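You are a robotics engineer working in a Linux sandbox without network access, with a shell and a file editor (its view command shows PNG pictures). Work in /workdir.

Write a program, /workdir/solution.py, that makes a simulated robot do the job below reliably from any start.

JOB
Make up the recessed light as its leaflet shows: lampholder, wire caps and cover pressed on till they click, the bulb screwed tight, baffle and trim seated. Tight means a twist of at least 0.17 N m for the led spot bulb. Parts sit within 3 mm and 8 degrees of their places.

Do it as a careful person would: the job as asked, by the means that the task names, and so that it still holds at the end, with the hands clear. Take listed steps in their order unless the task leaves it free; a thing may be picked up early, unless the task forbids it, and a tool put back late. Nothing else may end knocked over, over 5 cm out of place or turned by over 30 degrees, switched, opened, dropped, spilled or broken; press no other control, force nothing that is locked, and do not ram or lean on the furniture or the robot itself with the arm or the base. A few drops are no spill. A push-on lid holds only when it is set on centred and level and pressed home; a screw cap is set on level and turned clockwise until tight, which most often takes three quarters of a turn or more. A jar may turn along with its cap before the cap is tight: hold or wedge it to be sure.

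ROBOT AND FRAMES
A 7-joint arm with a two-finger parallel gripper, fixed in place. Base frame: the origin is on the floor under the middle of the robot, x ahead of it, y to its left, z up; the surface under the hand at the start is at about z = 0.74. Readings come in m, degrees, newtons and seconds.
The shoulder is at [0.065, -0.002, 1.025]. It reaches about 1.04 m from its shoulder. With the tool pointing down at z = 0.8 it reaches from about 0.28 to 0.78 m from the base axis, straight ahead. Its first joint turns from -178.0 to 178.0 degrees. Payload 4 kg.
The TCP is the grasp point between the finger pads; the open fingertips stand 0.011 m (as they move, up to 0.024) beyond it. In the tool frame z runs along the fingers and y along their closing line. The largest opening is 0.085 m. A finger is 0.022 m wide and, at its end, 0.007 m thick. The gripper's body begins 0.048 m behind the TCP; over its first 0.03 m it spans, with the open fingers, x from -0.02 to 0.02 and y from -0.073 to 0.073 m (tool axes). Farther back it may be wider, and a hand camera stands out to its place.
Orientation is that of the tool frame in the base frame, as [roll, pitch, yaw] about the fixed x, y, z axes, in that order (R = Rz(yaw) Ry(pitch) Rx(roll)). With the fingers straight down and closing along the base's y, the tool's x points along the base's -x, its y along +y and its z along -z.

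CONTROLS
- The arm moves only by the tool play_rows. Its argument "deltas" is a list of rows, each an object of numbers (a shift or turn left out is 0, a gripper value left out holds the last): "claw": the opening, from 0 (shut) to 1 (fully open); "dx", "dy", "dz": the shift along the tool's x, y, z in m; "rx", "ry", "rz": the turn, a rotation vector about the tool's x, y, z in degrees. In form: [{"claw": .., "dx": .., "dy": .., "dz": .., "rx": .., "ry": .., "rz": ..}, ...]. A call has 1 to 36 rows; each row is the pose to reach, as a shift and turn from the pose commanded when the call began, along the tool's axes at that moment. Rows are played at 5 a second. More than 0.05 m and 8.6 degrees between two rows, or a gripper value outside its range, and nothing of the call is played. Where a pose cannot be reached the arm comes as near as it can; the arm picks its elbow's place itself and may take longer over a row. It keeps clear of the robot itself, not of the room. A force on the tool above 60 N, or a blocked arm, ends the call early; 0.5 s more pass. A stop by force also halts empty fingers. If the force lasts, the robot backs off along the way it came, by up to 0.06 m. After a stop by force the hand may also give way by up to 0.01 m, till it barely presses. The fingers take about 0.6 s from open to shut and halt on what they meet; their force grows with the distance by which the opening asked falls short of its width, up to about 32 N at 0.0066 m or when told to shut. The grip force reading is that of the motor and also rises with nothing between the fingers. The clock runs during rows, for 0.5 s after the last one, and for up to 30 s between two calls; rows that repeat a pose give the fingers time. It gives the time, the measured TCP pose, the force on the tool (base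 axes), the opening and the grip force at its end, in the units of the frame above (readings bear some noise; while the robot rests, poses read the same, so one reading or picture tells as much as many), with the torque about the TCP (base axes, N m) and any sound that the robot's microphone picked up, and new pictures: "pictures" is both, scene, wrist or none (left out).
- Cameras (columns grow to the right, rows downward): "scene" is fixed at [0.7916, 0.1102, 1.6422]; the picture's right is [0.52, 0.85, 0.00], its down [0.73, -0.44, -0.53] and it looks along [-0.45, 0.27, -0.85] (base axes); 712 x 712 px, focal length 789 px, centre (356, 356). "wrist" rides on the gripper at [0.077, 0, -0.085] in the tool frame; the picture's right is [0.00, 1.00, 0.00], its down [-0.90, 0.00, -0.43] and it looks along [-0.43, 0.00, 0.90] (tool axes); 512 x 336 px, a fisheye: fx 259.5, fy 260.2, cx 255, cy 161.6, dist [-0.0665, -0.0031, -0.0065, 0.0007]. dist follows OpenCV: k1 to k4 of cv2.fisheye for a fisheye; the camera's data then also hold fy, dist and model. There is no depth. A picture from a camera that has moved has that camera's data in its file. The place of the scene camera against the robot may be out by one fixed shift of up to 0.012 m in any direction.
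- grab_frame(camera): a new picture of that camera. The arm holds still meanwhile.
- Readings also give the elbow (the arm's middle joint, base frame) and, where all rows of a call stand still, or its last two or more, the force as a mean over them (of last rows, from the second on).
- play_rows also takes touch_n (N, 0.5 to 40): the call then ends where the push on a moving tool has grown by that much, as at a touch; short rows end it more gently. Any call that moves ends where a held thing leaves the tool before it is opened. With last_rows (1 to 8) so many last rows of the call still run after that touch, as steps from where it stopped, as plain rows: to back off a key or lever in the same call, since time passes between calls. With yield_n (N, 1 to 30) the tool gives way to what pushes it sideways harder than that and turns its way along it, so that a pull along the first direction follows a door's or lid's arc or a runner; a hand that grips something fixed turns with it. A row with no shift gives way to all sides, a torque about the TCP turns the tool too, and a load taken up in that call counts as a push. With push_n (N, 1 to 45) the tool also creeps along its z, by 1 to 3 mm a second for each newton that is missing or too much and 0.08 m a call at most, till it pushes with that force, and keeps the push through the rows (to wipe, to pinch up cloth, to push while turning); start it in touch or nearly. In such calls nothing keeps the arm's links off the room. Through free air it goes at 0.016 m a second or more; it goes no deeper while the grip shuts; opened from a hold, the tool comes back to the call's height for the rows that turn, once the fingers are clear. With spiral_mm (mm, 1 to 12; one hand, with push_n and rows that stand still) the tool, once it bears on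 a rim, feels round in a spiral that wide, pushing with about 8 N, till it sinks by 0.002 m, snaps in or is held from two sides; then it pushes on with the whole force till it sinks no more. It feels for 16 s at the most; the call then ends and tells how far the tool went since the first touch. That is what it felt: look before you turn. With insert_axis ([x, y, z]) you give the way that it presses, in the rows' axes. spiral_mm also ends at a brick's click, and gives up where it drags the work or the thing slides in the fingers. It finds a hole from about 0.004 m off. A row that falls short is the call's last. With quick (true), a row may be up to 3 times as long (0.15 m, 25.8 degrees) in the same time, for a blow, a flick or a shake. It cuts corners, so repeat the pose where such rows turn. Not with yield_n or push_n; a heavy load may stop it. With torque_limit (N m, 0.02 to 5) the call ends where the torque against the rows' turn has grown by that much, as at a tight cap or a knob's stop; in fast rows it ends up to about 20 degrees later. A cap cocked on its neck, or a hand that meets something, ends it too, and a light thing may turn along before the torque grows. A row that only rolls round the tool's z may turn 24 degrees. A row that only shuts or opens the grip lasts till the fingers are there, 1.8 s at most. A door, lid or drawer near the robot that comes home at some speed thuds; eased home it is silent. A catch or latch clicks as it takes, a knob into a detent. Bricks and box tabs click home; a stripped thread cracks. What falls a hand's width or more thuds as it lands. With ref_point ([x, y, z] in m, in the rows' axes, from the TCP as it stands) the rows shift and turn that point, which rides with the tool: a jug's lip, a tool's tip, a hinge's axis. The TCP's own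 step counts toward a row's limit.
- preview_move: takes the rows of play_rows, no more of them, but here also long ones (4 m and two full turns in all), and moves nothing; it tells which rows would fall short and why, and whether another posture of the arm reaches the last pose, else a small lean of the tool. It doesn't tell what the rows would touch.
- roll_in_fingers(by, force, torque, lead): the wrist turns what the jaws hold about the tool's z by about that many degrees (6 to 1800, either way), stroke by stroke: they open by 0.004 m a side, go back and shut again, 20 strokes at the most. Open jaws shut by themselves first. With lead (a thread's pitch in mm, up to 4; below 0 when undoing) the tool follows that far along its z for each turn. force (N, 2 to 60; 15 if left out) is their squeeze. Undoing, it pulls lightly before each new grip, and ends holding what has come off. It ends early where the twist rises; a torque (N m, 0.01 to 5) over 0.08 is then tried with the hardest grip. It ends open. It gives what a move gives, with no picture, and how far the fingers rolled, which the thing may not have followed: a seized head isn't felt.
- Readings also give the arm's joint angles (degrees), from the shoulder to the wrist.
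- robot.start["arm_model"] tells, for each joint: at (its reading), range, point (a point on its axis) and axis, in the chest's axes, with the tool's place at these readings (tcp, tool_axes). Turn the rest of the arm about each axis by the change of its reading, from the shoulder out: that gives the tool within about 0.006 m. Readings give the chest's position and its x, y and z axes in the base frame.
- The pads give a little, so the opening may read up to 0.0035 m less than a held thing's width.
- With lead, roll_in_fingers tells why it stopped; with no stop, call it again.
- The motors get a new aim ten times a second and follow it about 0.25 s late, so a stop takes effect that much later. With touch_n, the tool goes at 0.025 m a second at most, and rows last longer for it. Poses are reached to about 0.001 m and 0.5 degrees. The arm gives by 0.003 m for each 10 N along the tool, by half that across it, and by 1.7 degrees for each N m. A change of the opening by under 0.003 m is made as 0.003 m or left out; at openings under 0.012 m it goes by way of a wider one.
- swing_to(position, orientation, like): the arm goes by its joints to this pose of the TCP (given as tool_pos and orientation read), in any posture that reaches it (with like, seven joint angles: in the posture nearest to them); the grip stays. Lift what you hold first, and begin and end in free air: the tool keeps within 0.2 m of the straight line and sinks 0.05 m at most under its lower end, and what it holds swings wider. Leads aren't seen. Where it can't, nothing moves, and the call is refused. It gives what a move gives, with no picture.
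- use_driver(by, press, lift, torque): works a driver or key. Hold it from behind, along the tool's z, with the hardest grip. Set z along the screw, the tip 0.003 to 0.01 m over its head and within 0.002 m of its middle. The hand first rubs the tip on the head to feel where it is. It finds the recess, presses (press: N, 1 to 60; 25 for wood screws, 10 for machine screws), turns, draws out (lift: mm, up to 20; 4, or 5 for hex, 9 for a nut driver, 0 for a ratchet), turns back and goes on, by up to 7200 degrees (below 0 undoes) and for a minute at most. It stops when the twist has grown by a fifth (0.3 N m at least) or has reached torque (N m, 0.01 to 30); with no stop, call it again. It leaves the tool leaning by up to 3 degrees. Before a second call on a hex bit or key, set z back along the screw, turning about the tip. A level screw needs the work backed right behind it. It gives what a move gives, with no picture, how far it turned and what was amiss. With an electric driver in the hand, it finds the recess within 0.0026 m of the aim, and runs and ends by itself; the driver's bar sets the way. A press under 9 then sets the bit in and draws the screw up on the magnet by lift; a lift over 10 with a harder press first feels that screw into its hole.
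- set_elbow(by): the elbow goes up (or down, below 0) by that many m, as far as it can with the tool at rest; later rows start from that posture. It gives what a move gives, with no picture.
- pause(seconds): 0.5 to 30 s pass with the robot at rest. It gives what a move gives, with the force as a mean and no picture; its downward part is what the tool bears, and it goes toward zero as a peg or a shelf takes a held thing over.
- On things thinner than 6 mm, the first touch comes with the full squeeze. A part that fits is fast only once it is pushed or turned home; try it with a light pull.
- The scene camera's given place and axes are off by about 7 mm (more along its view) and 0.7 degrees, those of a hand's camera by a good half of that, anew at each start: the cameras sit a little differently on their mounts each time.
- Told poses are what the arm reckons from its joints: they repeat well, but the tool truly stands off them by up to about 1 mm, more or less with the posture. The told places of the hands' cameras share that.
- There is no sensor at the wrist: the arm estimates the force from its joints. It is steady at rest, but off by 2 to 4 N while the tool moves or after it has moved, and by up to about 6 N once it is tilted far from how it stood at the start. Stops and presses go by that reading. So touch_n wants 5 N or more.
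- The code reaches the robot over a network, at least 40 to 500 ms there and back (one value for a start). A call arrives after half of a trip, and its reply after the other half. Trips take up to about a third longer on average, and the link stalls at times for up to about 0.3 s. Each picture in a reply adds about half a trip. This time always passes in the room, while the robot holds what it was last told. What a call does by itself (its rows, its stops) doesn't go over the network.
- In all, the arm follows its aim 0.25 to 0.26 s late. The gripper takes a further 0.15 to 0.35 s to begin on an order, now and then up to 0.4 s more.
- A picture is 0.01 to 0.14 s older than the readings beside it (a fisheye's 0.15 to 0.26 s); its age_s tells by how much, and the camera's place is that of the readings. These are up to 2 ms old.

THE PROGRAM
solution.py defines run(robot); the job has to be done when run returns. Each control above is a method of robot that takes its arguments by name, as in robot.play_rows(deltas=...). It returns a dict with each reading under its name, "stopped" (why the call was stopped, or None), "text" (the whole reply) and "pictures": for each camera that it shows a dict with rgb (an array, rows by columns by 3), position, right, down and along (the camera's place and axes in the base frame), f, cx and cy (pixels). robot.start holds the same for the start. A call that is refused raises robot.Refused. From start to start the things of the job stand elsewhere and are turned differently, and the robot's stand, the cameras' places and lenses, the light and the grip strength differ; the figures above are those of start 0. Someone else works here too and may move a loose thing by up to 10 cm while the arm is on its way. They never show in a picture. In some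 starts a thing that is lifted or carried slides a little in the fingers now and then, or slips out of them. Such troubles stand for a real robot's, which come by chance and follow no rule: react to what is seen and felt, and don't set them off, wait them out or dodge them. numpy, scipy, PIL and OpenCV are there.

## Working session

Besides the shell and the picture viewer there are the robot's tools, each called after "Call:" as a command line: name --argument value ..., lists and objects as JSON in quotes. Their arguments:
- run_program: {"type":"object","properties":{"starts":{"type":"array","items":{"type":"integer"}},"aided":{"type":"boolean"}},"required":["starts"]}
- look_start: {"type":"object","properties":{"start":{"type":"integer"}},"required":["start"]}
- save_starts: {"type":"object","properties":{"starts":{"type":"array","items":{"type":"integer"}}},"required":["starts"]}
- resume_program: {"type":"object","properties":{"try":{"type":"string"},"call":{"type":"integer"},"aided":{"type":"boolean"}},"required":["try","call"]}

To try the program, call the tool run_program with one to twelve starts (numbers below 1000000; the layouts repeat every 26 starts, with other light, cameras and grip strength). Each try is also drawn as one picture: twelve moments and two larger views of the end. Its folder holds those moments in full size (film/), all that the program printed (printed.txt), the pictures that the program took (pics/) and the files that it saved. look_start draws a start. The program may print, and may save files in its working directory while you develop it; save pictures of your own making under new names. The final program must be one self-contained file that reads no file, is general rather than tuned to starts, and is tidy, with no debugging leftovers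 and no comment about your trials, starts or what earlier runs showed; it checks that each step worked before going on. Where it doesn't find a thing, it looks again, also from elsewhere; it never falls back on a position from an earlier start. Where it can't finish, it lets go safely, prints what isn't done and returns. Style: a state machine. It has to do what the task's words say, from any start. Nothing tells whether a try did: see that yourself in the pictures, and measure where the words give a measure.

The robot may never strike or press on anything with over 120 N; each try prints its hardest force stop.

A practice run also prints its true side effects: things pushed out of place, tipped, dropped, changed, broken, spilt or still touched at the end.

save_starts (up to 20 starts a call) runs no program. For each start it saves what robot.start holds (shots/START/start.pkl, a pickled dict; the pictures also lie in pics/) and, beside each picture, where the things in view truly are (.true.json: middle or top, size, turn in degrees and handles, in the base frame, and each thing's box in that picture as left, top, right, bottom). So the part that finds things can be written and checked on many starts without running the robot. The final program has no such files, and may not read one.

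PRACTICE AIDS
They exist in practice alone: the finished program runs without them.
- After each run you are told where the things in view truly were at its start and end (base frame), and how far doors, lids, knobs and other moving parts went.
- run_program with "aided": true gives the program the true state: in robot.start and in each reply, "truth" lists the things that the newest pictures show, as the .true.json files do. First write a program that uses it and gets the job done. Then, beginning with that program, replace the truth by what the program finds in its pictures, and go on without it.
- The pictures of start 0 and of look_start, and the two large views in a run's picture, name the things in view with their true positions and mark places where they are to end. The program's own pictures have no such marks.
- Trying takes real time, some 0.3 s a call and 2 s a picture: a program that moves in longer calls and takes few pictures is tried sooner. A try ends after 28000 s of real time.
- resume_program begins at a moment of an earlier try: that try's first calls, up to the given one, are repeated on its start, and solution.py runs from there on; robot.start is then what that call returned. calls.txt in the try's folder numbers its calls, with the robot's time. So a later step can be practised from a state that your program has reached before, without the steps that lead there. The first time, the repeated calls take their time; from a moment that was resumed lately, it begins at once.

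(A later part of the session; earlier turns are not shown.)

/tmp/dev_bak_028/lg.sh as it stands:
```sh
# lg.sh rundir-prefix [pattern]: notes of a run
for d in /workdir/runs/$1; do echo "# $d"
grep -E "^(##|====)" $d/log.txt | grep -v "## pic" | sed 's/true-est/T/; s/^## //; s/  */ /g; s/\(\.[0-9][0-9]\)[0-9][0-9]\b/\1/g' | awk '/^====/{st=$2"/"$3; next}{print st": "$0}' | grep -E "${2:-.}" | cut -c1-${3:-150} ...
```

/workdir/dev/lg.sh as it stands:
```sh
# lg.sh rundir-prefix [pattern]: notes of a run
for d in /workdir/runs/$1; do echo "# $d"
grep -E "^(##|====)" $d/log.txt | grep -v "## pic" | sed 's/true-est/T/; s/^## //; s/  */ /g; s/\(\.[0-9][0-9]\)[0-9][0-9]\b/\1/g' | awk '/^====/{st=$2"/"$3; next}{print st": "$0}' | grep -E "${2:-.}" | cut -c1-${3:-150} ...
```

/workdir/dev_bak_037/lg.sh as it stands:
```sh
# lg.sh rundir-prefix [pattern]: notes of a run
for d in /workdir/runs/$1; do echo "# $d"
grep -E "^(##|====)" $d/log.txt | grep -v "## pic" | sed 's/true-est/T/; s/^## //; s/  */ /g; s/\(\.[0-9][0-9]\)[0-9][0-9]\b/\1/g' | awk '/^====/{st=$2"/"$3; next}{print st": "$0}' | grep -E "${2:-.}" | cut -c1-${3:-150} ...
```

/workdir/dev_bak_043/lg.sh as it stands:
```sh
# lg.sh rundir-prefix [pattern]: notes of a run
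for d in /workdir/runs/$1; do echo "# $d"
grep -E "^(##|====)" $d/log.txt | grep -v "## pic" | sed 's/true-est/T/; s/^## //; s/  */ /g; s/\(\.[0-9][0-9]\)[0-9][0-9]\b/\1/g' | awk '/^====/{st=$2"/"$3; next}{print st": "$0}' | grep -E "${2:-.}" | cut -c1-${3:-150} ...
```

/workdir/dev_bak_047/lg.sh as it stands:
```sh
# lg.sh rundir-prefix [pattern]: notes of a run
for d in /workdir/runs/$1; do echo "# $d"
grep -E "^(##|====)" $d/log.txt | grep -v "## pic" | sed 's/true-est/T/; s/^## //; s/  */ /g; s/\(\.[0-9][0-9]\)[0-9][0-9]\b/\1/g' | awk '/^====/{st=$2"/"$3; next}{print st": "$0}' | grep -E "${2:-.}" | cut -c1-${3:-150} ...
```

Call:
run_program --starts '[180,181,182,183,184,185,186,187,188,189,190,191]'

```text
start 180: the program ran to its end; ended at 933 s after 439 calls; force stops 0; side effects: none; picture: runs/048_start180/film.png
truly, at the start (base frame, m): light baffle middle [0.356, 0.224, 0.758], turned 113.0 degrees; light trim ring middle [0.436, 0.417, 0.749], turned -139.0 degrees; porcelain lampholder middle [0.671, 0.104, 0.759], turned 111.0 degrees; led spot bulb middle [0.788, -0.04, 0.76], turned 120.0 degrees; push-on wire cap middle [0.654, 0.296, 0.747], turned -126.0 degrees; push-on wire cap middle [0.683, 0.039, 0.747], turned 47.0 degrees; push-on wire cap middle [0.66, -0.127, 0.747], turned 121.0 degrees; splice cover middle [0.821, 0.149, 0.745], turned 17.0 degrees
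truly, at the end (base frame, m): light baffle middle [0.551, 0.254, 0.826], turned 85.0 degrees; light trim ring middle [0.552, 0.255, 0.846], turned -169.0 degrees; porcelain lampholder middle [0.552, 0.254, 0.781], turned 164.0 degrees; led spot bulb middle [0.552, 0.254, 0.812], turned -98.0 degrees; splice cover middle [0.635, 0.171, 0.799], turned -45.0 degrees; recessed light leaflet middle [0.812, 0.443, 0.873], turned -48.0 degrees
lampholder/pick t43: moved? 0.0000
lampholder/locate t46: not where it was 0.8385 [0.6694 0.1041 0.759 ] no truth
The light is made up.

start 181: the program ran to its end; ended at 916 s after 424 calls; force stops 0; side effects: none; picture: runs/048_start181/film.png
truly, at the start (base frame, m): light baffle middle [0.163, 0.469, 0.758], turned -61.0 degrees; light trim ring middle [0.312, 0.622, 0.749], turned -126.0 degrees; porcelain lampholder middle [0.334, 0.244, 0.759], turned 165.0 degrees; led spot bulb middle [0.284, 0.362, 0.763], turned -41.0 degrees; push-on wire cap middle [0.343, 0.317, 0.747], turned -74.0 degrees; push-on wire cap middle [0.594, 0.416, 0.747], turned 1.0 degrees; push-on wire cap middle [0.462, 0.261, 0.747], turned 136.0 degrees; splice cover middle [0.609, 0.247, 0.745], turned -24.0 degrees
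truly, at the end (base frame, m): light baffle middle [0.375, 0.431, 0.826], turned -95.0 degrees; light trim ring middle [0.376, 0.431, 0.846], turned -132.0 degrees; porcelain lampholder middle [0.375, 0.431, 0.781], turned 150.0 degrees; led spot bulb middle [0.375, 0.431, 0.812], turned -112.0 degrees; splice cover middle [0.458, 0.348, 0.799], turned -45.0 degrees; recessed light leaflet middle [0.617, 0.611, 0.873], turned -48.0 degrees
trim/carry t822: FAULT the trim slipped out of the fingers
trim/examine t833: examined 0.8880 [-0.1674  0.0948  0.0069] no truth
The light is made up.

start 182: the program ran to its end; ended at 1273 s after 538 calls; force stops 0; side effects: cl cap0 on the floor; picture: runs/048_start182/film.png
truly, at the start (base frame, m): light baffle middle [0.198, 0.374, 0.758], turned -52.0 degrees; light trim ring middle [0.145, 0.576, 0.749], turned -8.0 degrees; porcelain lampholder middle [0.341, 0.632, 0.759], turned -124.0 degrees; led spot bulb middle [0.597, 0.422, 0.76], turned 10.0 degrees; push-on wire cap middle [0.544, 0.486, 0.747], turned -115.0 degrees; push-on wire cap middle [0.489, 0.387, 0.747], turned 100.0 degrees; push-on wire cap middle [0.632, 0.329, 0.747], turned 121.0 degrees; splice cover middle [0.633, 0.527, 0.745], turned -171.0 degrees
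truly, at the end (base frame, m): light baffle middle [0.198, 0.374, 0.758], turned -52.0 degrees; light trim ring middle [0.145, 0.576, 0.749], turned -8.0 degrees; porcelain lampholder middle [0.36, 0.52, 0.781], turned -151.0 degrees; led spot bulb middle [0.36, 0.52, 0.812], turned -29.0 degrees; push-on wire cap middle [0.478, 0.487, 0.79], turned 65.0 degrees; push-on wire cap middle [0.478, 0.553, 0.79], turned -60.0 degrees; splice cover middle [0.633, 0.527, 0.745], turned -171.0 degrees; recessed light leaflet middle [0.3, 0.816, 0.873], turned -2.0 degrees
cap/carry t527: FAULT a swing was stopped: the held thing left the tool; the commanded pose is now the measured one
cap/examine t538: examined 0.4802 [0.2631 0.0072 0.01  ] no truth
cap/examine t774: examined 0.6528 [0.2644 0.0059 0.0115] no truth
cap/pick t814: FAULT the fingers did not take the wire cap
cap/pick t838: FAULT the fingers did not take the wire cap
cap/pick t869: FAULT the fingers did not take the wire cap
cap/pick t893: FAULT the fingers did not take the wire cap
cap/pick t918: moved? 0.7708
cap/pick t940: moved? 0.9167
cap/pick t971: moved? 0.5208
cap/pick t1025: FAULT the fingers did not take the wire cap
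cap/pick t1061: moved? 0.6458
cap/pick t1098: moved? 0.2708
cap/pick t1138: FAULT the fingers did not take the wire cap
cap/locate t1144: not where it was 0.7014 [0.6261 0.5269 0.7617] no truth
cap/examine t1163: examined 0.6408 [0.2611 0.0058 0.0101] no truth
cap/plan t1177: FAULT there is no way to take the wire cap
cap/locate t1186: not where it was 0.5000 [0.622  0.5254 0.7501] no truth
cap/examine t1206: examined 0.6667 [0.2611 0.0061 0.0086] no truth
cap/plan t1223: FAULT there is no way to take the wire cap
cap/locate t1232: not where it was 0.5556 [0.6219 0.526  0.7486] no truth
cap/examine t1253: examined 0.6528 [0.2612 0.0062 0.0084] no truth
cap/plan t1267: FAULT there is no way to take the wire cap
Not done: wire cap, cover, baffle, trim - there is no way to take the wire cap

start 183: the program ran to its end; ended at 1180 s after 465 calls; force stops 0; side effects: none; picture: runs/048_start183/film.png
truly, at the start (base frame, m): light baffle middle [0.187, 0.487, 0.758], turned -19.0 degrees; light trim ring middle [0.358, 0.634, 0.749], turned 44.0 degrees; porcelain lampholder middle [0.436, 0.187, 0.759], turned -154.0 degrees; led spot bulb middle [0.722, 0.179, 0.76], turned -114.0 degrees; push-on wire cap middle [0.566, 0.447, 0.747], turned 9.0 degrees; push-on wire cap middle [0.474, 0.108, 0.747], turned -159.0 degrees; push-on wire cap middle [0.548, 0.068, 0.747], turned 164.0 degrees; splice cover middle [0.63, 0.251, 0.745], turned -52.0 degrees
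truly, at the end (base frame, m): light baffle middle [0.446, 0.432, 0.826], turned -62.0 degrees; light trim ring middle [0.446, 0.432, 0.846], turned 44.0 degrees; porcelain lampholder middle [0.445, 0.431, 0.781], turned -109.0 degrees; led spot bulb middle [0.445, 0.431, 0.812], turned -74.0 degrees; splice cover middle [0.529, 0.348, 0.799], turned -45.0 degrees; recessed light leaflet middle [0.726, 0.547, 0.873], turned -29.0 degrees
cap/pick t444: FAULT the fingers did not take the wire cap
cap/locate t450: not where it was 0.9896 [0.3928 0.2721 0.7495] no truth
cap/examine t462: examined 0.9722 [-0.0209 -0.1623  0.0084] no truth
cap/insert t495: spiral 11.0547
cap/carry t686: FAULT the wire cap slipped out of the fingers
cap/examine t710: examined 0.9323 [0.2195 0.0091 0.0086] no truth
The light is made up.

start 184: the program ran to its end; ended at 1012 s after 439 calls; force stops 0; side effects: none; picture: runs/048_start184/film.png
truly, at the start (base frame, m): light baffle middle [0.149, 0.545, 0.758], turned 163.0 degrees; light trim ring middle [0.272, 0.752, 0.749], turned 129.0 degrees; porcelain lampholder middle [0.253, 0.456, 0.759], turned -54.0 degrees; led spot bulb middle [0.612, 0.337, 0.76], turned 72.0 degrees; push-on wire cap middle [0.31, 0.417, 0.747], turned -164.0 degrees; push-on wire cap middle [0.417, 0.21, 0.747], turned -22.0 degrees; push-on wire cap middle [0.543, 0.416, 0.747], turned 139.0 degrees; splice cover middle [0.456, 0.367, 0.745], turned 163.0 degrees
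truly, at the end (base frame, m): light baffle middle [0.339, 0.537, 0.826], turned 134.0 degrees; light trim ring middle [0.339, 0.537, 0.846], turned 85.0 degrees; porcelain lampholder middle [0.34, 0.537, 0.781], turned -85.0 degrees; led spot bulb middle [0.34, 0.537, 0.812], turned -66.0 degrees; splice cover middle [0.423, 0.454, 0.799], turned 135.0 degrees; recessed light leaflet middle [0.592, 0.737, 0.873], turned -47.0 degrees
cover/carry t783: carry stopped stopped in row 14: the arm was blocked; the comman True
The light is made up.

start 185: the program ran to its end; ended at 2887 s after 260 calls; force stops 0; side effects: none; picture: runs/048_start185/film.png
truly, at the start (base frame, m): light baffle middle [0.208, 0.541, 0.758], turned 178.0 degrees; light trim ring middle [0.314, 0.719, 0.749], turned -52.0 degrees; porcelain lampholder middle [0.522, 0.336, 0.759], turned -89.0 degrees; led spot bulb middle [0.438, 0.268, 0.76], turned 32.0 degrees; push-on wire cap middle [0.671, 0.336, 0.747], turned 25.0 degrees; push-on wire cap middle [0.379, 0.351, 0.747], turned 154.0 degrees; push-on wire cap middle [0.492, 0.219, 0.747], turned -88.0 degrees; splice cover middle [0.755, 0.435, 0.745], turned -76.0 degrees
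truly, at the end (base frame, m): light baffle middle [0.208, 0.541, 0.758], turned 178.0 degrees; light trim ring middle [0.314, 0.719, 0.749], turned -52.0 degrees; porcelain lampholder middle [0.41, 0.537, 0.782], turned -151.0 degrees; led spot bulb middle [0.41, 0.537, 0.824], turned 165.0 degrees; push-on wire cap middle [0.671, 0.336, 0.747], turned 25.0 degrees; push-on wire cap middle [0.379, 0.351, 0.747], turned 154.0 degrees; push-on wire cap middle [0.492, 0.219, 0.747], turned -88.0 degrees; splice cover middle [0.755, 0.435, 0.745], turned -76.0 degrees
bulb/insert t134: spiral 3.6288
bulb/insert t165: spiral 4.3439
bulb/insert t185: FAULT the bulb would not go in
bulb/carry t191: carry stopped stopped in row 18: the arm was blocked; the comman False
bulb/screw t576: FAULT the bulb did not come tight
bulb/examine t587: examined 0.7686 [-0.0002  0.0001  0.0844] no truth
bulb/screw t906: FAULT the bulb did not come tight
bulb/examine t917: examined 0.7538 [-0.0012  0.0003  0.0832] no truth
bulb/screw t1236: FAULT the bulb did not come tight
bulb/examine t1247: examined 0.6830 [-0.0006  0.0002  0.0831] no truth
bulb/screw t1565: FAULT the bulb did not come tight
bulb/examine t1578: examined 0.6545 [-0.0003 -0.0003  0.0839] no truth
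bulb/screw t1896: FAULT the bulb did not come tight
bulb/examine t1908: examined 0.7110 [-0.0002  0.0004  0.083 ] no truth
bulb/screw t2225: FAULT the bulb did not come tight
bulb/examine t2237: examined 0.6256 [-0.0005  0.      0.0834] no truth
bulb/screw t2554: FAULT the bulb did not come tight
bulb/examine t2568: examined 0.7362 [ 0.     -0.0002  0.0838] no truth
bulb/screw t2885: FAULT the bulb did not come tight
Not done: bulb, wire cap, wire cap, wire cap, cover, baffle, trim - the bulb did not come tight

start 186: the program ran to its end; ended at 835 s after 358 calls; force stops 0; side effects: none; picture: runs/048_start186/film.png
truly, at the start (base frame, m): light baffle middle [0.261, 0.47, 0.758], turned -88.0 degrees; light trim ring middle [0.371, 0.648, 0.749], turned 45.0 degrees; porcelain lampholder middle [0.432, 0.295, 0.759], turned 165.0 degrees; led spot bulb middle [0.453, 0.198, 0.76], turned 80.0 degrees; push-on wire cap middle [0.661, 0.156, 0.747], turned -178.0 degrees; push-on wire cap middle [0.59, 0.05, 0.747], turned -23.0 degrees; push-on wire cap middle [0.398, 0.24, 0.747], turned -90.0 degrees; splice cover middle [0.709, 0.272, 0.745], turned 57.0 degrees
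truly, at the end (base frame, m): light baffle middle [0.446, 0.431, 0.826], turned -119.0 degrees; light trim ring middle [0.447, 0.432, 0.846], turned 44.0 degrees; porcelain lampholder middle [0.445, 0.431, 0.781], turned -166.0 degrees; led spot bulb middle [0.445, 0.431, 0.812], turned 137.0 degrees; splice cover middle [0.529, 0.348, 0.799], turned -45.0 degrees; recessed light leaflet middle [0.747, 0.552, 0.873], turned -54.0 degrees
The light is made up.

start 187: the program ran to its end; ended at 1021 s after 426 calls; force stops 0; side effects: none; picture: runs/048_start187/film.png
truly, at the start (base frame, m): light baffle middle [0.184, 0.524, 0.758], turned 89.0 degrees; light trim ring middle [0.297, 0.7, 0.749], turned 142.0 degrees; porcelain lampholder middle [0.58, 0.477, 0.759], turned -11.0 degrees; led spot bulb middle [0.629, 0.089, 0.755], turned -42.0 degrees; push-on wire cap middle [0.481, 0.257, 0.747], turned -103.0 degrees; push-on wire cap middle [0.325, 0.335, 0.747], turned 145.0 degrees; push-on wire cap middle [0.423, 0.293, 0.747], turned -64.0 degrees; splice cover middle [0.778, 0.396, 0.745], turned 167.0 degrees
truly, at the end (base frame, m): light baffle middle [0.411, 0.466, 0.826], turned 54.0 degrees; light trim ring middle [0.411, 0.466, 0.846], turned 157.0 degrees; porcelain lampholder middle [0.41, 0.467, 0.781], turned -42.0 degrees; led spot bulb middle [0.41, 0.467, 0.812], turned -55.0 degrees; splice cover middle [0.494, 0.383, 0.799], turned 135.0 degrees; recessed light leaflet middle [0.611, 0.675, 0.873], turned -46.0 degrees
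bulb/insert t156: spiral 8.2967
bulb/insert t178: spiral 12.9947
cap/carry t618: FAULT a swing was stopped: the held thing left the tool; the commanded pose is now the measured one
cap/examine t628: examined 1.0000 [0.2021 0.0731 0.0056] no truth
The light is made up.

start 188: the program ran to its end; ended at 1027 s after 470 calls; force stops 0; side effects: none; picture: runs/048_start188/film.png
truly, at the start (base frame, m): light baffle middle [0.32, 0.488, 0.758], turned 178.0 degrees; light trim ring middle [0.554, 0.627, 0.749], turned -166.0 degrees; porcelain lampholder middle [0.569, 0.266, 0.759], turned -13.0 degrees; led spot bulb middle [0.284, 0.029, 0.76], turned 85.0 degrees; push-on wire cap middle [0.404, 0.204, 0.747], turned 41.0 degrees; push-on wire cap middle [0.283, 0.346, 0.747], turned -7.0 degrees; push-on wire cap middle [0.561, 0.371, 0.747], turned -59.0 degrees; splice cover middle [0.501, 0.094, 0.745], turned -28.0 degrees
truly, at the end (base frame, m): light baffle middle [0.469, 0.39, 0.826], turned 176.0 degrees; light trim ring middle [0.469, 0.39, 0.846], turned 146.0 degrees; porcelain lampholder middle [0.47, 0.39, 0.781], turned 1.0 degrees; led spot bulb middle [0.47, 0.39, 0.812], turned -149.0 degrees; splice cover middle [0.47, 0.272, 0.799], turned -90.0 degrees; recessed light leaflet middle [0.771, 0.413, 0.873], turned -93.0 degrees
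bulb/insert t141: spiral 6.0422
cap/pick t297: moved? 0.0000
cap/pick t535: moved? 0.0000
cap/locate t538: not where it was 0.7917 [0.4251 0.1654 0.747 ] no truth
The light is made up.

start 189: the program ran to its end; ended at 1131 s after 404 calls; force stops 0; side effects: none; picture: runs/048_start189/film.png
truly, at the start (base frame, m): light baffle middle [0.504, 0.443, 0.758], turned 2.0 degrees; light trim ring middle [0.719, 0.403, 0.749], turned 108.0 degrees; porcelain lampholder middle [0.673, -0.023, 0.759], turned 25.0 degrees; led spot bulb middle [0.496, 0.218, 0.76], turned -21.0 degrees; push-on wire cap middle [0.714, 0.221, 0.747], turned 31.0 degrees; push-on wire cap middle [0.504, 0.075, 0.747], turned 65.0 degrees; push-on wire cap middle [0.442, -0.058, 0.747], turned 6.0 degrees; splice cover middle [0.554, -0.077, 0.745], turned -178.0 degrees; recessed light leaflet middle [0.918, 0.036, 0.873], turned -82.0 degrees
truly, at the end (base frame, m): light baffle middle [0.504, 0.443, 0.758], turned 2.0 degrees; light trim ring middle [0.719, 0.403, 0.749], turned 108.0 degrees; porcelain lampholder middle [0.62, 0.19, 0.781], turned 53.0 degrees; led spot bulb middle [0.62, 0.19, 0.812], turned -59.0 degrees; push-on wire cap middle [0.587, 0.072, 0.79], turned -167.0 degrees; push-on wire cap middle [0.653, 0.072, 0.79], turned -88.0 degrees; push-on wire cap middle [0.619, 0.031, 0.747], turned -63.0 degrees; splice cover middle [0.554, -0.077, 0.745], turned -178.0 degrees; recessed light leaflet middle [0.918, 0.036, 0.873], turned -82.0 degrees
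cap/carry t805: FAULT the wire cap slipped out of the fingers
cap/examine t820: examined 0.9931 [ 0.219  -0.1953  0.0064] no truth
cap/carry t962: FAULT the wire cap slipped out of the fingers
cap/examine t975: examined 0.6256 [ 0.1597 -0.0013  0.0092] no truth
cap/plan t986: FAULT there is no way to take the wire cap
cap/plan t1012: FAULT there is no way to take the wire cap
cap/plan t1034: FAULT there is no way to take the wire cap
cap/plan t1060: FAULT there is no way to take the wire cap
cap/plan t1082: FAULT there is no way to take the wire cap
cap/plan t1104: FAULT there is no way to take the wire cap
cap/plan t1125: FAULT there is no way to take the wire cap
Not done: wire cap, cover, baffle, trim - there is no way to take the wire cap

start 190: the program ran to its end; ended at 1045 s after 449 calls; force stops 0; side effects: none; picture: runs/048_start190/film.png
truly, at the start (base frame, m): light baffle middle [0.079, 0.568, 0.758], turned -114.0 degrees; light trim ring middle [0.215, 0.732, 0.749], turned -59.0 degrees; porcelain lampholder middle [0.543, 0.211, 0.759], turned 155.0 degrees; led spot bulb middle [0.287, 0.383, 0.76], turned -72.0 degrees; push-on wire cap middle [0.527, 0.447, 0.747], turned -155.0 degrees; push-on wire cap middle [0.351, 0.265, 0.747], turned -160.0 degrees; push-on wire cap middle [0.409, 0.258, 0.747], turned 174.0 degrees; splice cover middle [0.488, 0.337, 0.745], turned -2.0 degrees
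truly, at the end (base frame, m): light baffle middle [0.339, 0.537, 0.826], turned -127.0 degrees; light trim ring middle [0.338, 0.536, 0.846], turned 4.0 degrees; porcelain lampholder middle [0.339, 0.537, 0.781], turned 97.0 degrees; led spot bulb middle [0.339, 0.537, 0.812], turned -89.0 degrees; splice cover middle [0.423, 0.454, 0.799], turned -45.0 degrees; recessed light leaflet middle [0.53, 0.762, 0.873], turned -49.0 degrees
lampholder/carry t66: FAULT the lampholder slipped out of the fingers
lampholder/examine t77: examined 0.9861 [0.0103 0.0258 0.0445] no truth
bulb/insert t304: spiral 6.2506
cap/carry t497: carry stopped stopped in row 17: the held thing left the tool; t False
cap/carry t499: FAULT the wire cap slipped out of the fingers
cap/examine t512: examined 0.9653 [ 0.1702 -0.1454  0.0087] no truth
The light is made up.

start 191: the program ran to its end; ended at 989 s after 407 calls; force stops 0; side effects: none; picture: runs/048_start191/film.png
truly, at the start (base frame, m): light baffle middle [0.081, 0.595, 0.758], turned 157.0 degrees; light trim ring middle [0.232, 0.762, 0.749], turned -43.0 degrees; porcelain lampholder middle [0.552, 0.228, 0.759], turned -16.0 degrees; led spot bulb middle [0.187, 0.513, 0.76], turned 121.0 degrees; push-on wire cap middle [0.266, 0.348, 0.747], turned -165.0 degrees; push-on wire cap middle [0.539, 0.461, 0.747], turned 28.0 degrees; push-on wire cap middle [0.465, 0.542, 0.747], turned -43.0 degrees; splice cover middle [0.425, 0.282, 0.745], turned 143.0 degrees
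truly, at the end (base frame, m): light baffle middle [0.34, 0.537, 0.826], turned 113.0 degrees; light trim ring middle [0.341, 0.537, 0.846], turned -26.0 degrees; porcelain lampholder middle [0.34, 0.537, 0.781], turned -1.0 degrees; led spot bulb middle [0.34, 0.537, 0.812], turned -93.0 degrees; splice cover middle [0.423, 0.454, 0.799], turned 135.0 degrees; recessed light leaflet middle [0.608, 0.711, 0.873], turned -52.0 degrees
bulb/insert t141: spiral 3.7830
The light is made up.
```

```bash
cd /workdir; grep -n -B3 -A75 "==== lampholder insert" runs/048_start185/log.txt | cut -c1-230 | sed 's/| q: \[[^]]*\]//' | head -130
```

```text
46-t: 57.7 | p: [0.4101 0.5364 0.8341] | o: [-179.7 -3.5 29.9] | force: [-0.1 1.2 -2.1] | torque: [-0.19 -0.07 0.02] | width: 0.0376 
47-## pic v013_lampholder_carry.pkl
48-## grip q 0.7778 moved [ 0.7102 -0.1237  1.0765] 1.6007 no truth
49:==== lampholder insert
50-t: 59.4 | p: [0.4104 0.5366 0.8166] | o: [179.8 -3.4 30.4] | force: [-0.5 0.4 -0.6] | torque: [-0.1 -0.09 -0.1] | width: 0.0376 
51-t: 62.2 | p: [0.4097 0.537 0.807] | o: [179.8 -3.4 30.0] | force: [-1.0 0.1 0.5] | torque: [0.06 -0.06 -0.02] | width: 0.0376  | stopped in row 11: TOUCH
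52-t: 63.9 | p: [0.4102 0.5369 0.8067] | o: [-180.0 -3.4 30.0] | force: [-1.1 0.2 0.2] | torque: [0.0 -0.04 -0.08] | width: 0.0376  | stopped in row 6: TOUCH
53-## landed 2.3815
54-t: 65.7 | p: [0.4104 0.5374 0.8063] | o: [-179.9 -3.6 29.9] | force: [-3.1 -3.4 13.4] | torque: [-0.12 0.0 -0.09] | width: 0.0376 
55-## pushed 1.9848
56-t: 67.4 | p: [0.4105 0.5375 0.8053] | o: [180.0 -3.4 30.0] | force: [-1.1 0.0 0.6] | torque: [-0.04 -0.14 -0.06] | width: 0.048 
57-t: 69.2 | p: [0.4105 0.5371 0.8418] | o: [-180.0 -3.5 30.0] | force: [0.1 0.7 -2.5] | torque: [-0.14 -0.13 -0.03] | width: 0.048 
58-t: 70.2 | p: [0.4095 0.5369 0.8501] | o: [-180.0 -3.4 30.0] | force: [-0.4 1.2 -2.0] | torque: [-0.14 -0.07 0.04] | width: 0.048 
59-==== lampholder press
60-t: 71.2 | p: [0.412 0.5373 0.8696] | o: [-180.0 0.0 30.0] | force: [0.1 1.1 -1.1] | torque: [-0.05 -0.02 0.09] | width: 0.048 
61-t: 72.6 | p: [0.4118 0.5374 0.8696] | o: [-180.0 0.1 30.0] | force: [0.2 1.2 -1.1] | torque: [-0.07 0.0 0.09] | width: 0.026 
62-t: 74.9 | p: [0.411 0.537 0.8319] | o: [-180.0 0.1 30.0] | force: [0.3 0.8 0.1] | torque: [-0.24 0.01 -0.03] | width: 0.026 
63-t: 77.7 | p: [0.4109 0.5365 0.8254] | o: [-180.0 -0.1 30.0] | force: [0.2 1.1 1.2] | torque: [-0.43 0.07 -0.01] | width: 0.026  | stopped in row 11: TOUCH
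64-t: 79.1 | p: [0.4112 0.5369 0.8252] | o: [-180.0 -0.1 30.0] | force: [-1.1 -0.4 7.5] | torque: [-0.54 0.12 -0.02] | width: 0.026 
65-## proud 0.9333 0
66-t: 81.6 | p: [0.4106 0.5371 0.8241] | o: [-180.0 -0.2 30.0] | force: [-4.0 -4.9 20.3] | torque: [-0.71 0.17 -0.07] | width: 0.0268  | heard: snap
67-## pressed 20 1
68-t: 83.4 | p: [0.4112 0.537 0.8554] | o: [-180.0 -0.1 30.0] | force: [-0.5 0.5 -0.7] | torque: [-0.03 -0.12 0.09] | width: 0.026 
69-t: 84.6 | p: [0.4108 0.537 0.8696] | o: [-180.0 -0.1 30.0] | force: [0.4 0.7 -1.9] | torque: [-0.07 0.08 0.01] | width: 0.026 
70-==== lampholder advance
71-==== bulb locate
72-t: 86.2 | p: [0.4107 0.537 0.8693] | o: [-180.0 -0.1 30.0] | force: [0.5 0.8 -2.1] | torque: [-0.09 0.1 0.0] | width: 0.0851 
73-t: 89.3 | p: [0.3786 0.2653 0.8618] | o: [-179.9 -12.1 0.1] | force: [0.2 2.0 -1.2] | torque: [-0.3 0.04 0.02] | width: 0.0851 
74-## pic v014_bulb_locate.pkl
75-==== bulb measure
76-## located [0.46   0.2891 0.7519] 0.9375 no truth
77-t: 94.0 | p: [0.4259 0.2472 0.8749] | o: [179.9 29.8 -120.2] | force: [-1.3 1.6 -0.3] | torque: [-0.31 -0.23 -0.05] | width: 0.0851 
78-## pic v015_bulb_measure.pkl
79-## measured 0.9187 0.9313 sense  no truth
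80-==== bulb plan
81-## move True 18.8719 12.2198 tool [0.4211 0.2471 0.7768] [ 0.0931  0.3968 -0.9132] w 0.0500 0.0080 0.0050 to [0.4109 0.5368 0.789 ] [0. 0. 1.]
82-==== bulb pick
83-t: 95.3 | p: [0.4259 0.2478 0.891] | o: [179.9 29.8 -120.0] | force: [-0.9 1.4 -1.9] | torque: [-0.27 -0.27 -0.1] | width: 0.0851 
84-## route [0, 3, 1]
85-t: 96.8 | p: [0.4388 0.2626 1.0067] | o: [-175.9 44.6 -117.6] | force: [-1.5 1.5 -1.6] | torque: [-0.07 -0.24 -0.11] | width: 0.0851 
86-t: 103.8 | p: [0.4283 0.2389 0.9013] | o: [-164.6 -18.8 36.7] | force: [-0.9 2.0 -0.7] | torque: [-0.32 -0.24 0.0] | width: 0.0851 
87-t: 105.3 | p: [0.4285 0.2379 0.8199] | o: [-164.5 -18.7 36.7] | force: [0.2 1.3 0.0] | torque: [-0.29 0.05 0.12] | width: 0.0851 
88-## pic v016_bulb_pick.pkl
89-## pre q 1.0000 [ 1.1309 -0.8239  0.    ] no truth
90-t: 106.6 | p: [0.4288 0.2384 0.8201] | o: [-165.1 -18.6 36.8] | force: [0.7 1.0 -0.5] | torque: [-0.16 0.12 0.14] | width: 0.0664 
91-t: 109.2 | p: [0.4214 0.2474 0.7765] | o: [-164.8 -19.1 36.7] | force: [-0.1 1.1 0.6] | torque: [-0.37 0.02 0.17] | width: 0.0664 
92-t: 111.1 | p: [0.4215 0.2473 0.7766] | o: [-164.7 -19.1 36.7] | force: [0.0 0.9 0.4] | torque: [-0.29 0.01 0.1] | width: 0.0493 
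93-## pic v017_bulb_pick.pkl
94-## grip q 0.8382 moved [0.0009 0.6721 0.8922] 0.0056 no truth
95-==== bulb carry
96-## way 29 0.1011
97-t: 118.4 | p: [0.4098 0.5283 0.8961] | o: [180.0 53.9 -105.0] | force: [0.9 1.8 -0.7] | torque: [-0.32 0.0 0.12] | width: 0.0493 
98-## pic v018_bulb_carry.pkl
99-## grip q 0.5147 moved [ 2.8324 -0.7167 -0.669 ] 3.1449 no truth
100-## swung q 0.5882 0.0063 8.3238
101-## swung q 0.5882 0.0063 8.3238
102-## slid 3.0 mm 3.1 deg no truth
103-## way 2 0.0960
104-t: 120.3 | p: [0.4079 0.529 0.8934] | o: [-179.8 57.2 -104.9] | force: [-0.2 2.1 -0.3] | torque: [-0.26 -0.06 0.14] | width: 0.0493 
105-## pic v019_bulb_carry.pkl
106-## grip q 0.5294 moved [-5.4868  0.0763 -0.5153] 6.1022 no truth
107-## swung q 0.5441 0.0066 1.7306
108-## swung q 0.5588 0.0040 10.5885
109-## slid 5.5 mm 6.1 deg no truth
110-## way 3 0.0940
111-t: 122.4 | p: [0.4086 0.5291 0.8951] | o: [179.7 51.2 -105.4] | force: [-1.1 2.2 -0.7] | torque: [-0.41 -0.22 -0.05] | width: 0.0493 
112-## pic v020_bulb_carry.pkl
113-## grip q 0.7059 moved [ 2.5956 -0.298   1.0747] 2.9377 no truth
114-## slid 2.8 mm 2.9 deg no truth
115-## way 3 0.0940
116-t: 124.1 | p: [0.4077 0.5283 0.8957] | o: [180.0 54.0 -105.0] | force: [-1.4 2.0 -1.3] | torque: [-0.24 -0.18 -0.11] | width: 0.0493 
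117-## pic v021_bulb_carry.pkl
118-## grip q 0.5147 moved [ 0.3298  0.2114 -1.9368] 0.3629 no truth
119-## swung q 0.5571 0.0016 8.0065
120-## swung q 0.5882 0.0047 12.0385
121-## slid 2.0 mm 0.4 deg no truth
122-## way 2 0.0961
123-t: 126.0 | p: [0.4078 0.5285 0.8938] | o: [180.0 54.0 -105.0] | force: [-2.3 2.1 -0.4] | torque: [-0.34 -0.41 -0.09] | width: 0.0493 
124-## pic v022_bulb_carry.pkl
```

```bash
cd /workdir; for r in 045 048; do echo RUN $r; sh dev/lg.sh "$r*" "^(bulb/insert|lampholder/(insert|press))" 60 | tr '\n' ' ' | sed 's/# \/workdir\/runs\//\n/g; s/lampholder\/[a-z]*: //g; s/bulb\/insert: /B:/g'; echo; done
```

```text
RUN 045

045_start162 landed 1.39 pushed 1.19 proud 1.33 0 pressed 20 1 B:landed 6.95 B:pushed 6.58 B:grip q 0.83 moved [ 0.34 0.09 -0.05] 0.38 T [ 0 B:!! spiral 6.58 B:spiralled 2.38 
045_start167 landed 2.99 pushed 2.50 proud 0.93 0 pressed 20 1 B:landed 1.77 B:pushed 1.77 
045_start168 landed 1.39 pushed 1.19 proud 0.53 0 pressed 20 1 B:landed 1.16 B:pushed 1.17 
045_start169 landed -0.71 pushed -1.61 proud 0.73 0 pressed 20 1 B:landed 0.77 B:pushed 0.77 
045_start170 landed 1.49 pushed 1.09 proud 0.53 0 pressed 20 1 B:landed 1.81 B:pushed 1.81 
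045_start171 landed 1.49 pushed 1.19 proud 1.03 0 pressed 20 1 B:landed 1.37 B:pushed 1.28 
045_start172 landed 1.29 pushed 1.10 proud 0.73 0 pressed 20 1 B:landed 5.64 B:pushed 0.51 
045_start173 landed 0.04 pushed -0.35 proud 0.83 0 pressed 20 0 pressed 32 1 B:landed 6.94 B:pushed 2.96 
045_start174 landed 1.50 pushed 1.29 proud 0.93 0 pressed 20 1 B:landed 2.15 B:pushed 2.15 
045_start175 landed 1.29 pushed 0.99 proud 1.33 0 pressed 20 1 B:landed 2.86 B:pushed 2.87 
045_start176 landed 0.20 pushed -0.09 proud 0.73 0 pressed 20 1 B:landed 1.36 B:pushed 1.36 
045_start179 landed 1.50 pushed 0.40 proud 0.33 0 pressed 20 1 B:landed 0.84 B:pushed 0.84 
RUN 048

048_start180 landed -0.59 pushed -1.29 proud 1.03 0 pressed 20 1 B:landed 1.08 B:pushed 1.10 
048_start181 landed 1.30 pushed 0.80 proud 0.73 0 pressed 20 1 B:landed 4.63 B:pushed 0.28 
048_start182 landed 1.60 pushed 0.39 proud 0.73 0 pressed 20 1 B:landed 1.00 B:pushed 1.00 
048_start183 landed 1.30 pushed 1.00 proud 0.83 0 pressed 20 1 B:landed 1.46 B:pushed 1.36 
048_start184 landed 1.49 pushed 1.09 proud 1.73 0 pressed 20 1 B:landed 2.21 B:pushed 2.21 
048_start185 landed 2.38 pushed 1.98 proud 0.93 0 pressed 20 1 B:landed 6.81 B:pushed 3.62 B:grip q 0.36 moved [ 0.18 -0.41 2.11] 0.21 no tr B:!! spiral 3.62 B:spiralled 3.13 B:landed 4.54 B:pushed 4.34 B:grip q 0.42 moved [ 1.00 -0.58 1.78] 1.14 no tr B:!! spiral 4.34 B:spiralled 3.50 B:!! FAULT the bulb would not go in B:landed 2.32 B:pushed 2.14 
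048_start186 landed 1.20 pushed 1.00 proud 0.83 0 pressed 20 1 B:landed 1.84 B:pushed 1.84 
048_start187 landed 0.19 pushed -0.20 proud 1.03 0 pressed 20 1 B:landed 10.04 B:pushed 8.29 B:grip q 0.39 moved [-4.04 -0.20 0.84] 4.47 no tr B:!! spiral 8.29 B:spiralled 3.20 B:landed 13.08 B:pushed 12.99 B:grip q 0.57 moved [ 0.65 0.32 -0.27] 0.71 no tr B:!! spiral 12.99 B:spiralled 2.91 
048_start188 landed 1.59 pushed 1.39 proud 1.13 0 pressed 20 1 B:landed 6.30 B:pushed 6.04 B:grip q 0.89 moved [ 0.20 -0.31 -0.24] 0.22 no t B:!! spiral 6.04 B:spiralled 2.18 
048_start189 landed 1.59 pushed 0.70 proud 0.43 0 pressed 20 1 B:landed 1.75 B:pushed 1.75 
048_start190 landed 0.35 pushed 0.15 proud 0.93 0 pressed 20 1 B:landed 6.23 B:pushed 6.25 B:grip q 0.25 moved [0.73 0.04 0.05] 0.78 no trut B:!! spiral 6.25 B:spiralled 1.48 
048_start191 landed -1.61 pushed -2.01 proud 1.83 0 pressed 20 1 B:landed 3.72 B:pushed 3.78 B:grip q 0.60 moved [ 0.44 -0.21 0.16] 0.50 no tr B:!! spiral 3.78 B:spiralled 0.61 
```

```bash
cd /workdir; sed -n 124,215p runs/048_start185/log.txt | cut -c1-260 | sed 's/| q: \[[^]]*\]//'; cat dev/show.py
```

```text
## pic v022_bulb_carry.pkl
## grip q 0.4706 moved [1.3463 0.1674 0.3538] 1.5403 no truth
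## swung q 0.6029 0.0021 1.1703
## swung q 0.6029 0.0021 1.1703
==== bulb insert
t: 128.7 | p: [0.4078 0.5288 0.8595] | o: [-179.8 54.7 -104.8] | force: [-0.1 2.9 -0.5] | torque: [-0.32 -0.09 0.06] | width: 0.0493 
t: 130.6 | p: [0.4083 0.5287 0.8556] | o: [-179.8 54.6 -104.8] | force: [-0.7 1.3 -0.3] | torque: [-0.36 -0.03 0.04] | width: 0.0493  | stopped in row 7: TOUCH
t: 132.1 | p: [0.4083 0.5288 0.8554] | o: [179.5 54.3 -105.3] | force: [-0.1 0.7 0.0] | torque: [-0.41 -0.06 0.01] | width: 0.0493  | stopped in row 4: TOUCH
## landed 6.8110
t: 133.8 | p: [0.4082 0.5286 0.8522] | o: [-180.0 54.4 -104.9] | force: [-2.0 -2.6 5.9] | torque: [-0.59 -0.13 0.13] | width: 0.0488 
## pushed 3.6288
## pic v023_bulb_insert.pkl
## grip q 0.3676 moved [ 0.1844 -0.4166  2.1113] 0.2107 no truth
## !! spiral 3.6288
t: 150.7 | p: [0.4071 0.528 0.851] | o: [179.8 58.2 -109.7] | force: [1.7 0.3 7.1] | torque: [-0.25 -0.3 0.03] | width: 0.0488  | the tool went since the first touch: [-0.001 -0.0005 -0.0011]
## spiralled 3.1314
t: 153.3 | p: [0.4043 0.5282 0.8867] | o: [179.7 57.3 -109.8] | force: [-0.5 2.5 -3.5] | torque: [-0.13 -0.24 0.04] | width: 0.0488  | heard: pop
t: 154.5 | p: [0.4071 0.5282 0.8926] | o: [179.7 57.9 -109.8] | force: [-1.2 1.6 -2.6] | torque: [-0.18 -0.19 0.01] | width: 0.0488 
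==== bulb carry
## way 4 0.0940
t: 156.3 | p: [0.4078 0.5284 0.8941] | o: [179.9 54.5 -105.0] | force: [-1.5 1.7 -2.4] | torque: [-0.27 -0.14 0.01] | width: 0.0488 
## pic v024_bulb_carry.pkl
## grip q 0.4265 moved [ 8.1085 -0.4997  0.5492] 9.3660 no truth
## swung q 0.5362 0.0147 15.3617
## swung q 0.5270 0.0353 23.8247
==== bulb insert
t: 159.1 | p: [0.4082 0.5291 0.8592] | o: [179.8 54.5 -105.0] | force: [0.0 1.7 0.1] | torque: [-0.45 0.11 0.12] | width: 0.0488 
t: 161.6 | p: [0.4081 0.5294 0.853] | o: [-179.7 54.7 -104.6] | force: [-1.3 3.1 0.8] | torque: [-0.12 -0.09 -0.09] | width: 0.0488  | stopped in row 10: TOUCH
t: 163.2 | p: [0.408 0.5295 0.8531] | o: [-179.7 54.5 -104.8] | force: [-1.6 4.0 0.9] | torque: [-0.31 -0.17 0.03] | width: 0.0488  | stopped in row 5: TOUCH
## landed 4.5465
t: 165.0 | p: [0.4082 0.5293 0.8529] | o: [-180.0 54.5 -105.0] | force: [-1.5 3.7 5.1] | torque: [-0.08 -0.11 -0.01] | width: 0.0488 
## pushed 4.3439
## pic v025_bulb_insert.pkl
## grip q 0.4265 moved [ 1.0007 -0.5841  1.7821] 1.1443 no truth
## !! spiral 4.3439
t: 181.9 | p: [0.4081 0.529 0.8521] | o: [-179.3 54.2 -102.7] | force: [0.1 0.8 7.6] | torque: [-0.34 -0.08 0.05] | width: 0.0488  | the tool went since the first touch: [-0.0002 -0.0002 -0.0008]
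## spiralled 3.5060
t: 184.4 | p: [0.4071 0.5302 0.8898] | o: [-179.8 53.9 -103.8] | force: [-0.5 1.2 -2.9] | torque: [0.09 -0.19 0.08] | width: 0.0488 
t: 185.4 | p: [0.4073 0.5293 0.8934] | o: [-179.1 54.2 -102.8] | force: [0.0 3.0 -3.4] | torque: [-0.2 -0.16 0.05] | width: 0.0488 
## !! FAULT the bulb would not go in
==== bulb recover
t: 186.4 | p: [0.4075 0.5289 0.9038] | o: [-179.2 54.2 -102.8] | force: [-0.1 2.4 -3.7] | torque: [-0.11 -0.18 0.15] | width: 0.0488 
## pic v026_bulb_recover.pkl
## grip q 0.5147 moved [ 2.6938 -0.1854  0.5791] 3.0875 no truth
## swung q 0.5147 0.0043 7.4984
## swung q 0.5000 0.0046 8.2484
## slid 2.8 mm 3.1 deg no truth
==== bulb carry
## way 24 0.1030
t: 191.4 | p: [0.4553 0.5538 0.8855] | o: [-142.0 35.9 -24.2] | force: [-0.5 1.7 -1.8] | torque: [-0.15 0.01 0.29] | width: 0.0548  | stops so far: 1 | stopped in row 18: the arm was blocked
## pic v027_bulb_carry.pkl
## grip q 0.2561 moved [5.3655 0.2537 0.474 ] 6.3951 no truth
## swung q 0.3049 0.0265 22.8173
## swung q 0.3571 0.0552 61.9835
## !! carry stopped stopped in row 18: the arm was blocked; the comman False
## way 18 0.1175
t: 196.8 | p: [0.5567 0.3244 0.7909] | o: [179.7 -16.4 80.0] | force: [-1.1 1.4 -1.3] | torque: [-0.29 -0.23 0.03] | width: 0.0548  | stops so far: 1
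## pic v028_bulb_carry.pkl
## grip q 0.1325 moved [ 1.0272  0.1691 -6.8437] 7.1710 no truth
## swung q 0.2099 0.0104 11.5488
## swung q 0.3571 0.0551 61.9758
==== bulb set_down
t: 198.3 | p: [0.5562 0.3229 0.7893] | o: [-179.9 -16.7 79.9] | force: [-0.4 0.9 -2.0] | torque: [-0.07 -0.01 -0.04] | width: 0.0548  | stops so far: 1
t: 201.3 | p: [0.5575 0.3219 0.7756] | o: [179.8 -16.9 80.2] | force: [-0.8 1.0 0.6] | torque: [-0.12 -0.15 -0.13] | width: 0.0543  | stops so far: 1 | stopped in row 12: TOUCH
t: 202.5 | p: [0.5573 0.3225 0.7759] | o: [179.7 -16.8 80.1] | force: [-0.8 -0.5 3.2] | torque: [-0.02 -0.35 -0.24] | width: 0.0543  | stops so far: 1
## landed -1.0702
t: 204.2 | p: [0.5571 0.3225 0.7758] | o: [179.7 -16.8 80.1] | force: [-1.0 0.7 0.1] | torque: [-0.09 -0.2 -0.18] | width: 0.064  | stops so far: 1
t: 205.9 | p: [0.5563 0.3232 0.8183] | o: [-179.8 -16.5 80.0] | force: [-0.4 1.6 -2.8] | torque: [-0.16 -0.02 -0.15] | width: 0.064  | stops so far: 1
==== bulb locate
t: 207.1 | p: [0.5563 0.3232 0.8182] | o: [-179.8 -16.5 80.0] | force: [-0.3 1.5 -2.6] | torque: [-0.15 0.0 -0.15] | width: 0.0851  | stops so far: 1
t: 208.6 | p: [0.5489 0.2873 0.8616] | o: [179.9 -12.2 80.0] | force: [-0.2 1.5 -1.6] | torque: [-0.25 0.08 0.02] | width: 0.0851  | stops so far: 1
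## pic v029_bulb_locate.pkl
==== bulb measure
## located [0.5964 0.3582 0.7519] 0.8281 no truth
t: 213.5 | p: [0.5496 0.3314 0.8762] | o: [179.9 29.9 -160.0] | force: [-2.5 -0.3 -0.9] | torque: [-0.1 -0.46 0.03] | width: 0.0851  | stops so far: 1
## pic v030_bulb_measure.pkl
## measured 0.6438 0.9563 sense  no truth
==== bulb plan
## move True 21.1199 14.0827 tool [0.5504 0.3198 0.7749] [ 0.2547  0.5248 -0.8122] w 0.0500 0.0080 0.0050 to [0.4109 0.5368 0.789 ] [0. 0. 1.]
==== bulb pick
t: 219.4 | p: [0.5591 0.307 0.8172] | o: [-158.5 -29.0 24.8] | force: [-0.4 1.1 -1.0] | torque: [-0.1 -0.1 0.04] | width: 0.0851  | stops so far: 1
## pic v031_bulb_pick.pkl
## pre q 1.0000 [-0.4204 -0.2204  0.    ] no truth
t: 220.9 | p: [0.5591 0.3071 0.8172] | o: [-158.5 -29.0 24.9] | force: [-0.3 1.2 -0.9] | torque: [-0.12 -0.08 0.04] | width: 0.066  | stops so far: 1
t: 223.5 | p: [0.5503 0.321 0.7756] | o: [-158.5 -29.0 24.9] | force: [-1.3 1.8 0.3] | torque: [-0.33 -0.23 0.05] | width: 0.066  | stops so far: 1
t: 225.4 | p: [0.5501 0.3204 0.7756] | o: [-158.5 -29.0 24.9] | force: [-1.5 2.5 0.0] | torque: [-0.43 -0.23 0.09] | width: 0.0495  | stops so far: 1
## pic v032_bulb_pick.pkl
## grip q 0.7206 moved [ 0.0126  0.5394 -0.6805] 1.7740 no truth
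==== bulb carry
## way None 0
t: 228.0 | p: [0.5498 0.3197 0.9102] | o: [-158.5 -28.9 24.9] | force: [-0.5 0.3 -3.0] | torque: [-0.09 0.01 0.04] | width: 0.0495  | stops so far: 1
## refused [  45.0886   32.6096    0.      113.4749 -122.1322   28.4931  -35.7394]
import sys; sys.path.insert(0,'/workdir/dev')
from lib import *
# show.py cols scale half run/start:n,n ...  : draws held/target part
SH={s.name.split()[-1]:s for s in FINDERS}
cols=int(sys.argv[1]); sc=float(sys.argv[2]); half=int(sys.argv[3]); ims=[]
for a in sys.argv[4:]:
  r,ns=a.split(':'); r,s=r.split('/'); run=f'/workdir/runs/{int(r):03d}_start{s}'
  for n in ns.split(','):
    f=glob.glob(f'{run}/v{int(n):03d}_*.pkl')[0]; v=loadv(f); d=v.d; sh=SH.get(v.name.split('_')[1])
    pose=v.tool@Pose(*d['grip']) if d['grip'] else Pose(*d['thing']) if d['thing'] else None
    im=draw(v,[(sh,pose)] if pose and sh and not os.environ.get('BARE') else [],sc,0.8,(pose(sh.middle),half) if half and pose else None)
    cv2.putText(im,f'{r}/{s} '+v.name[:-4],(3,14),0,0.45,(255,255,0),1); ims.append(im)
while len(ims)%cols: ims.append(ims[0]*0)
cv2.imwrite('/tmp/m.png',np.vstack([np.hstack(ims[k:k+cols]) for k in range(0,len(ims),cols)]))
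```

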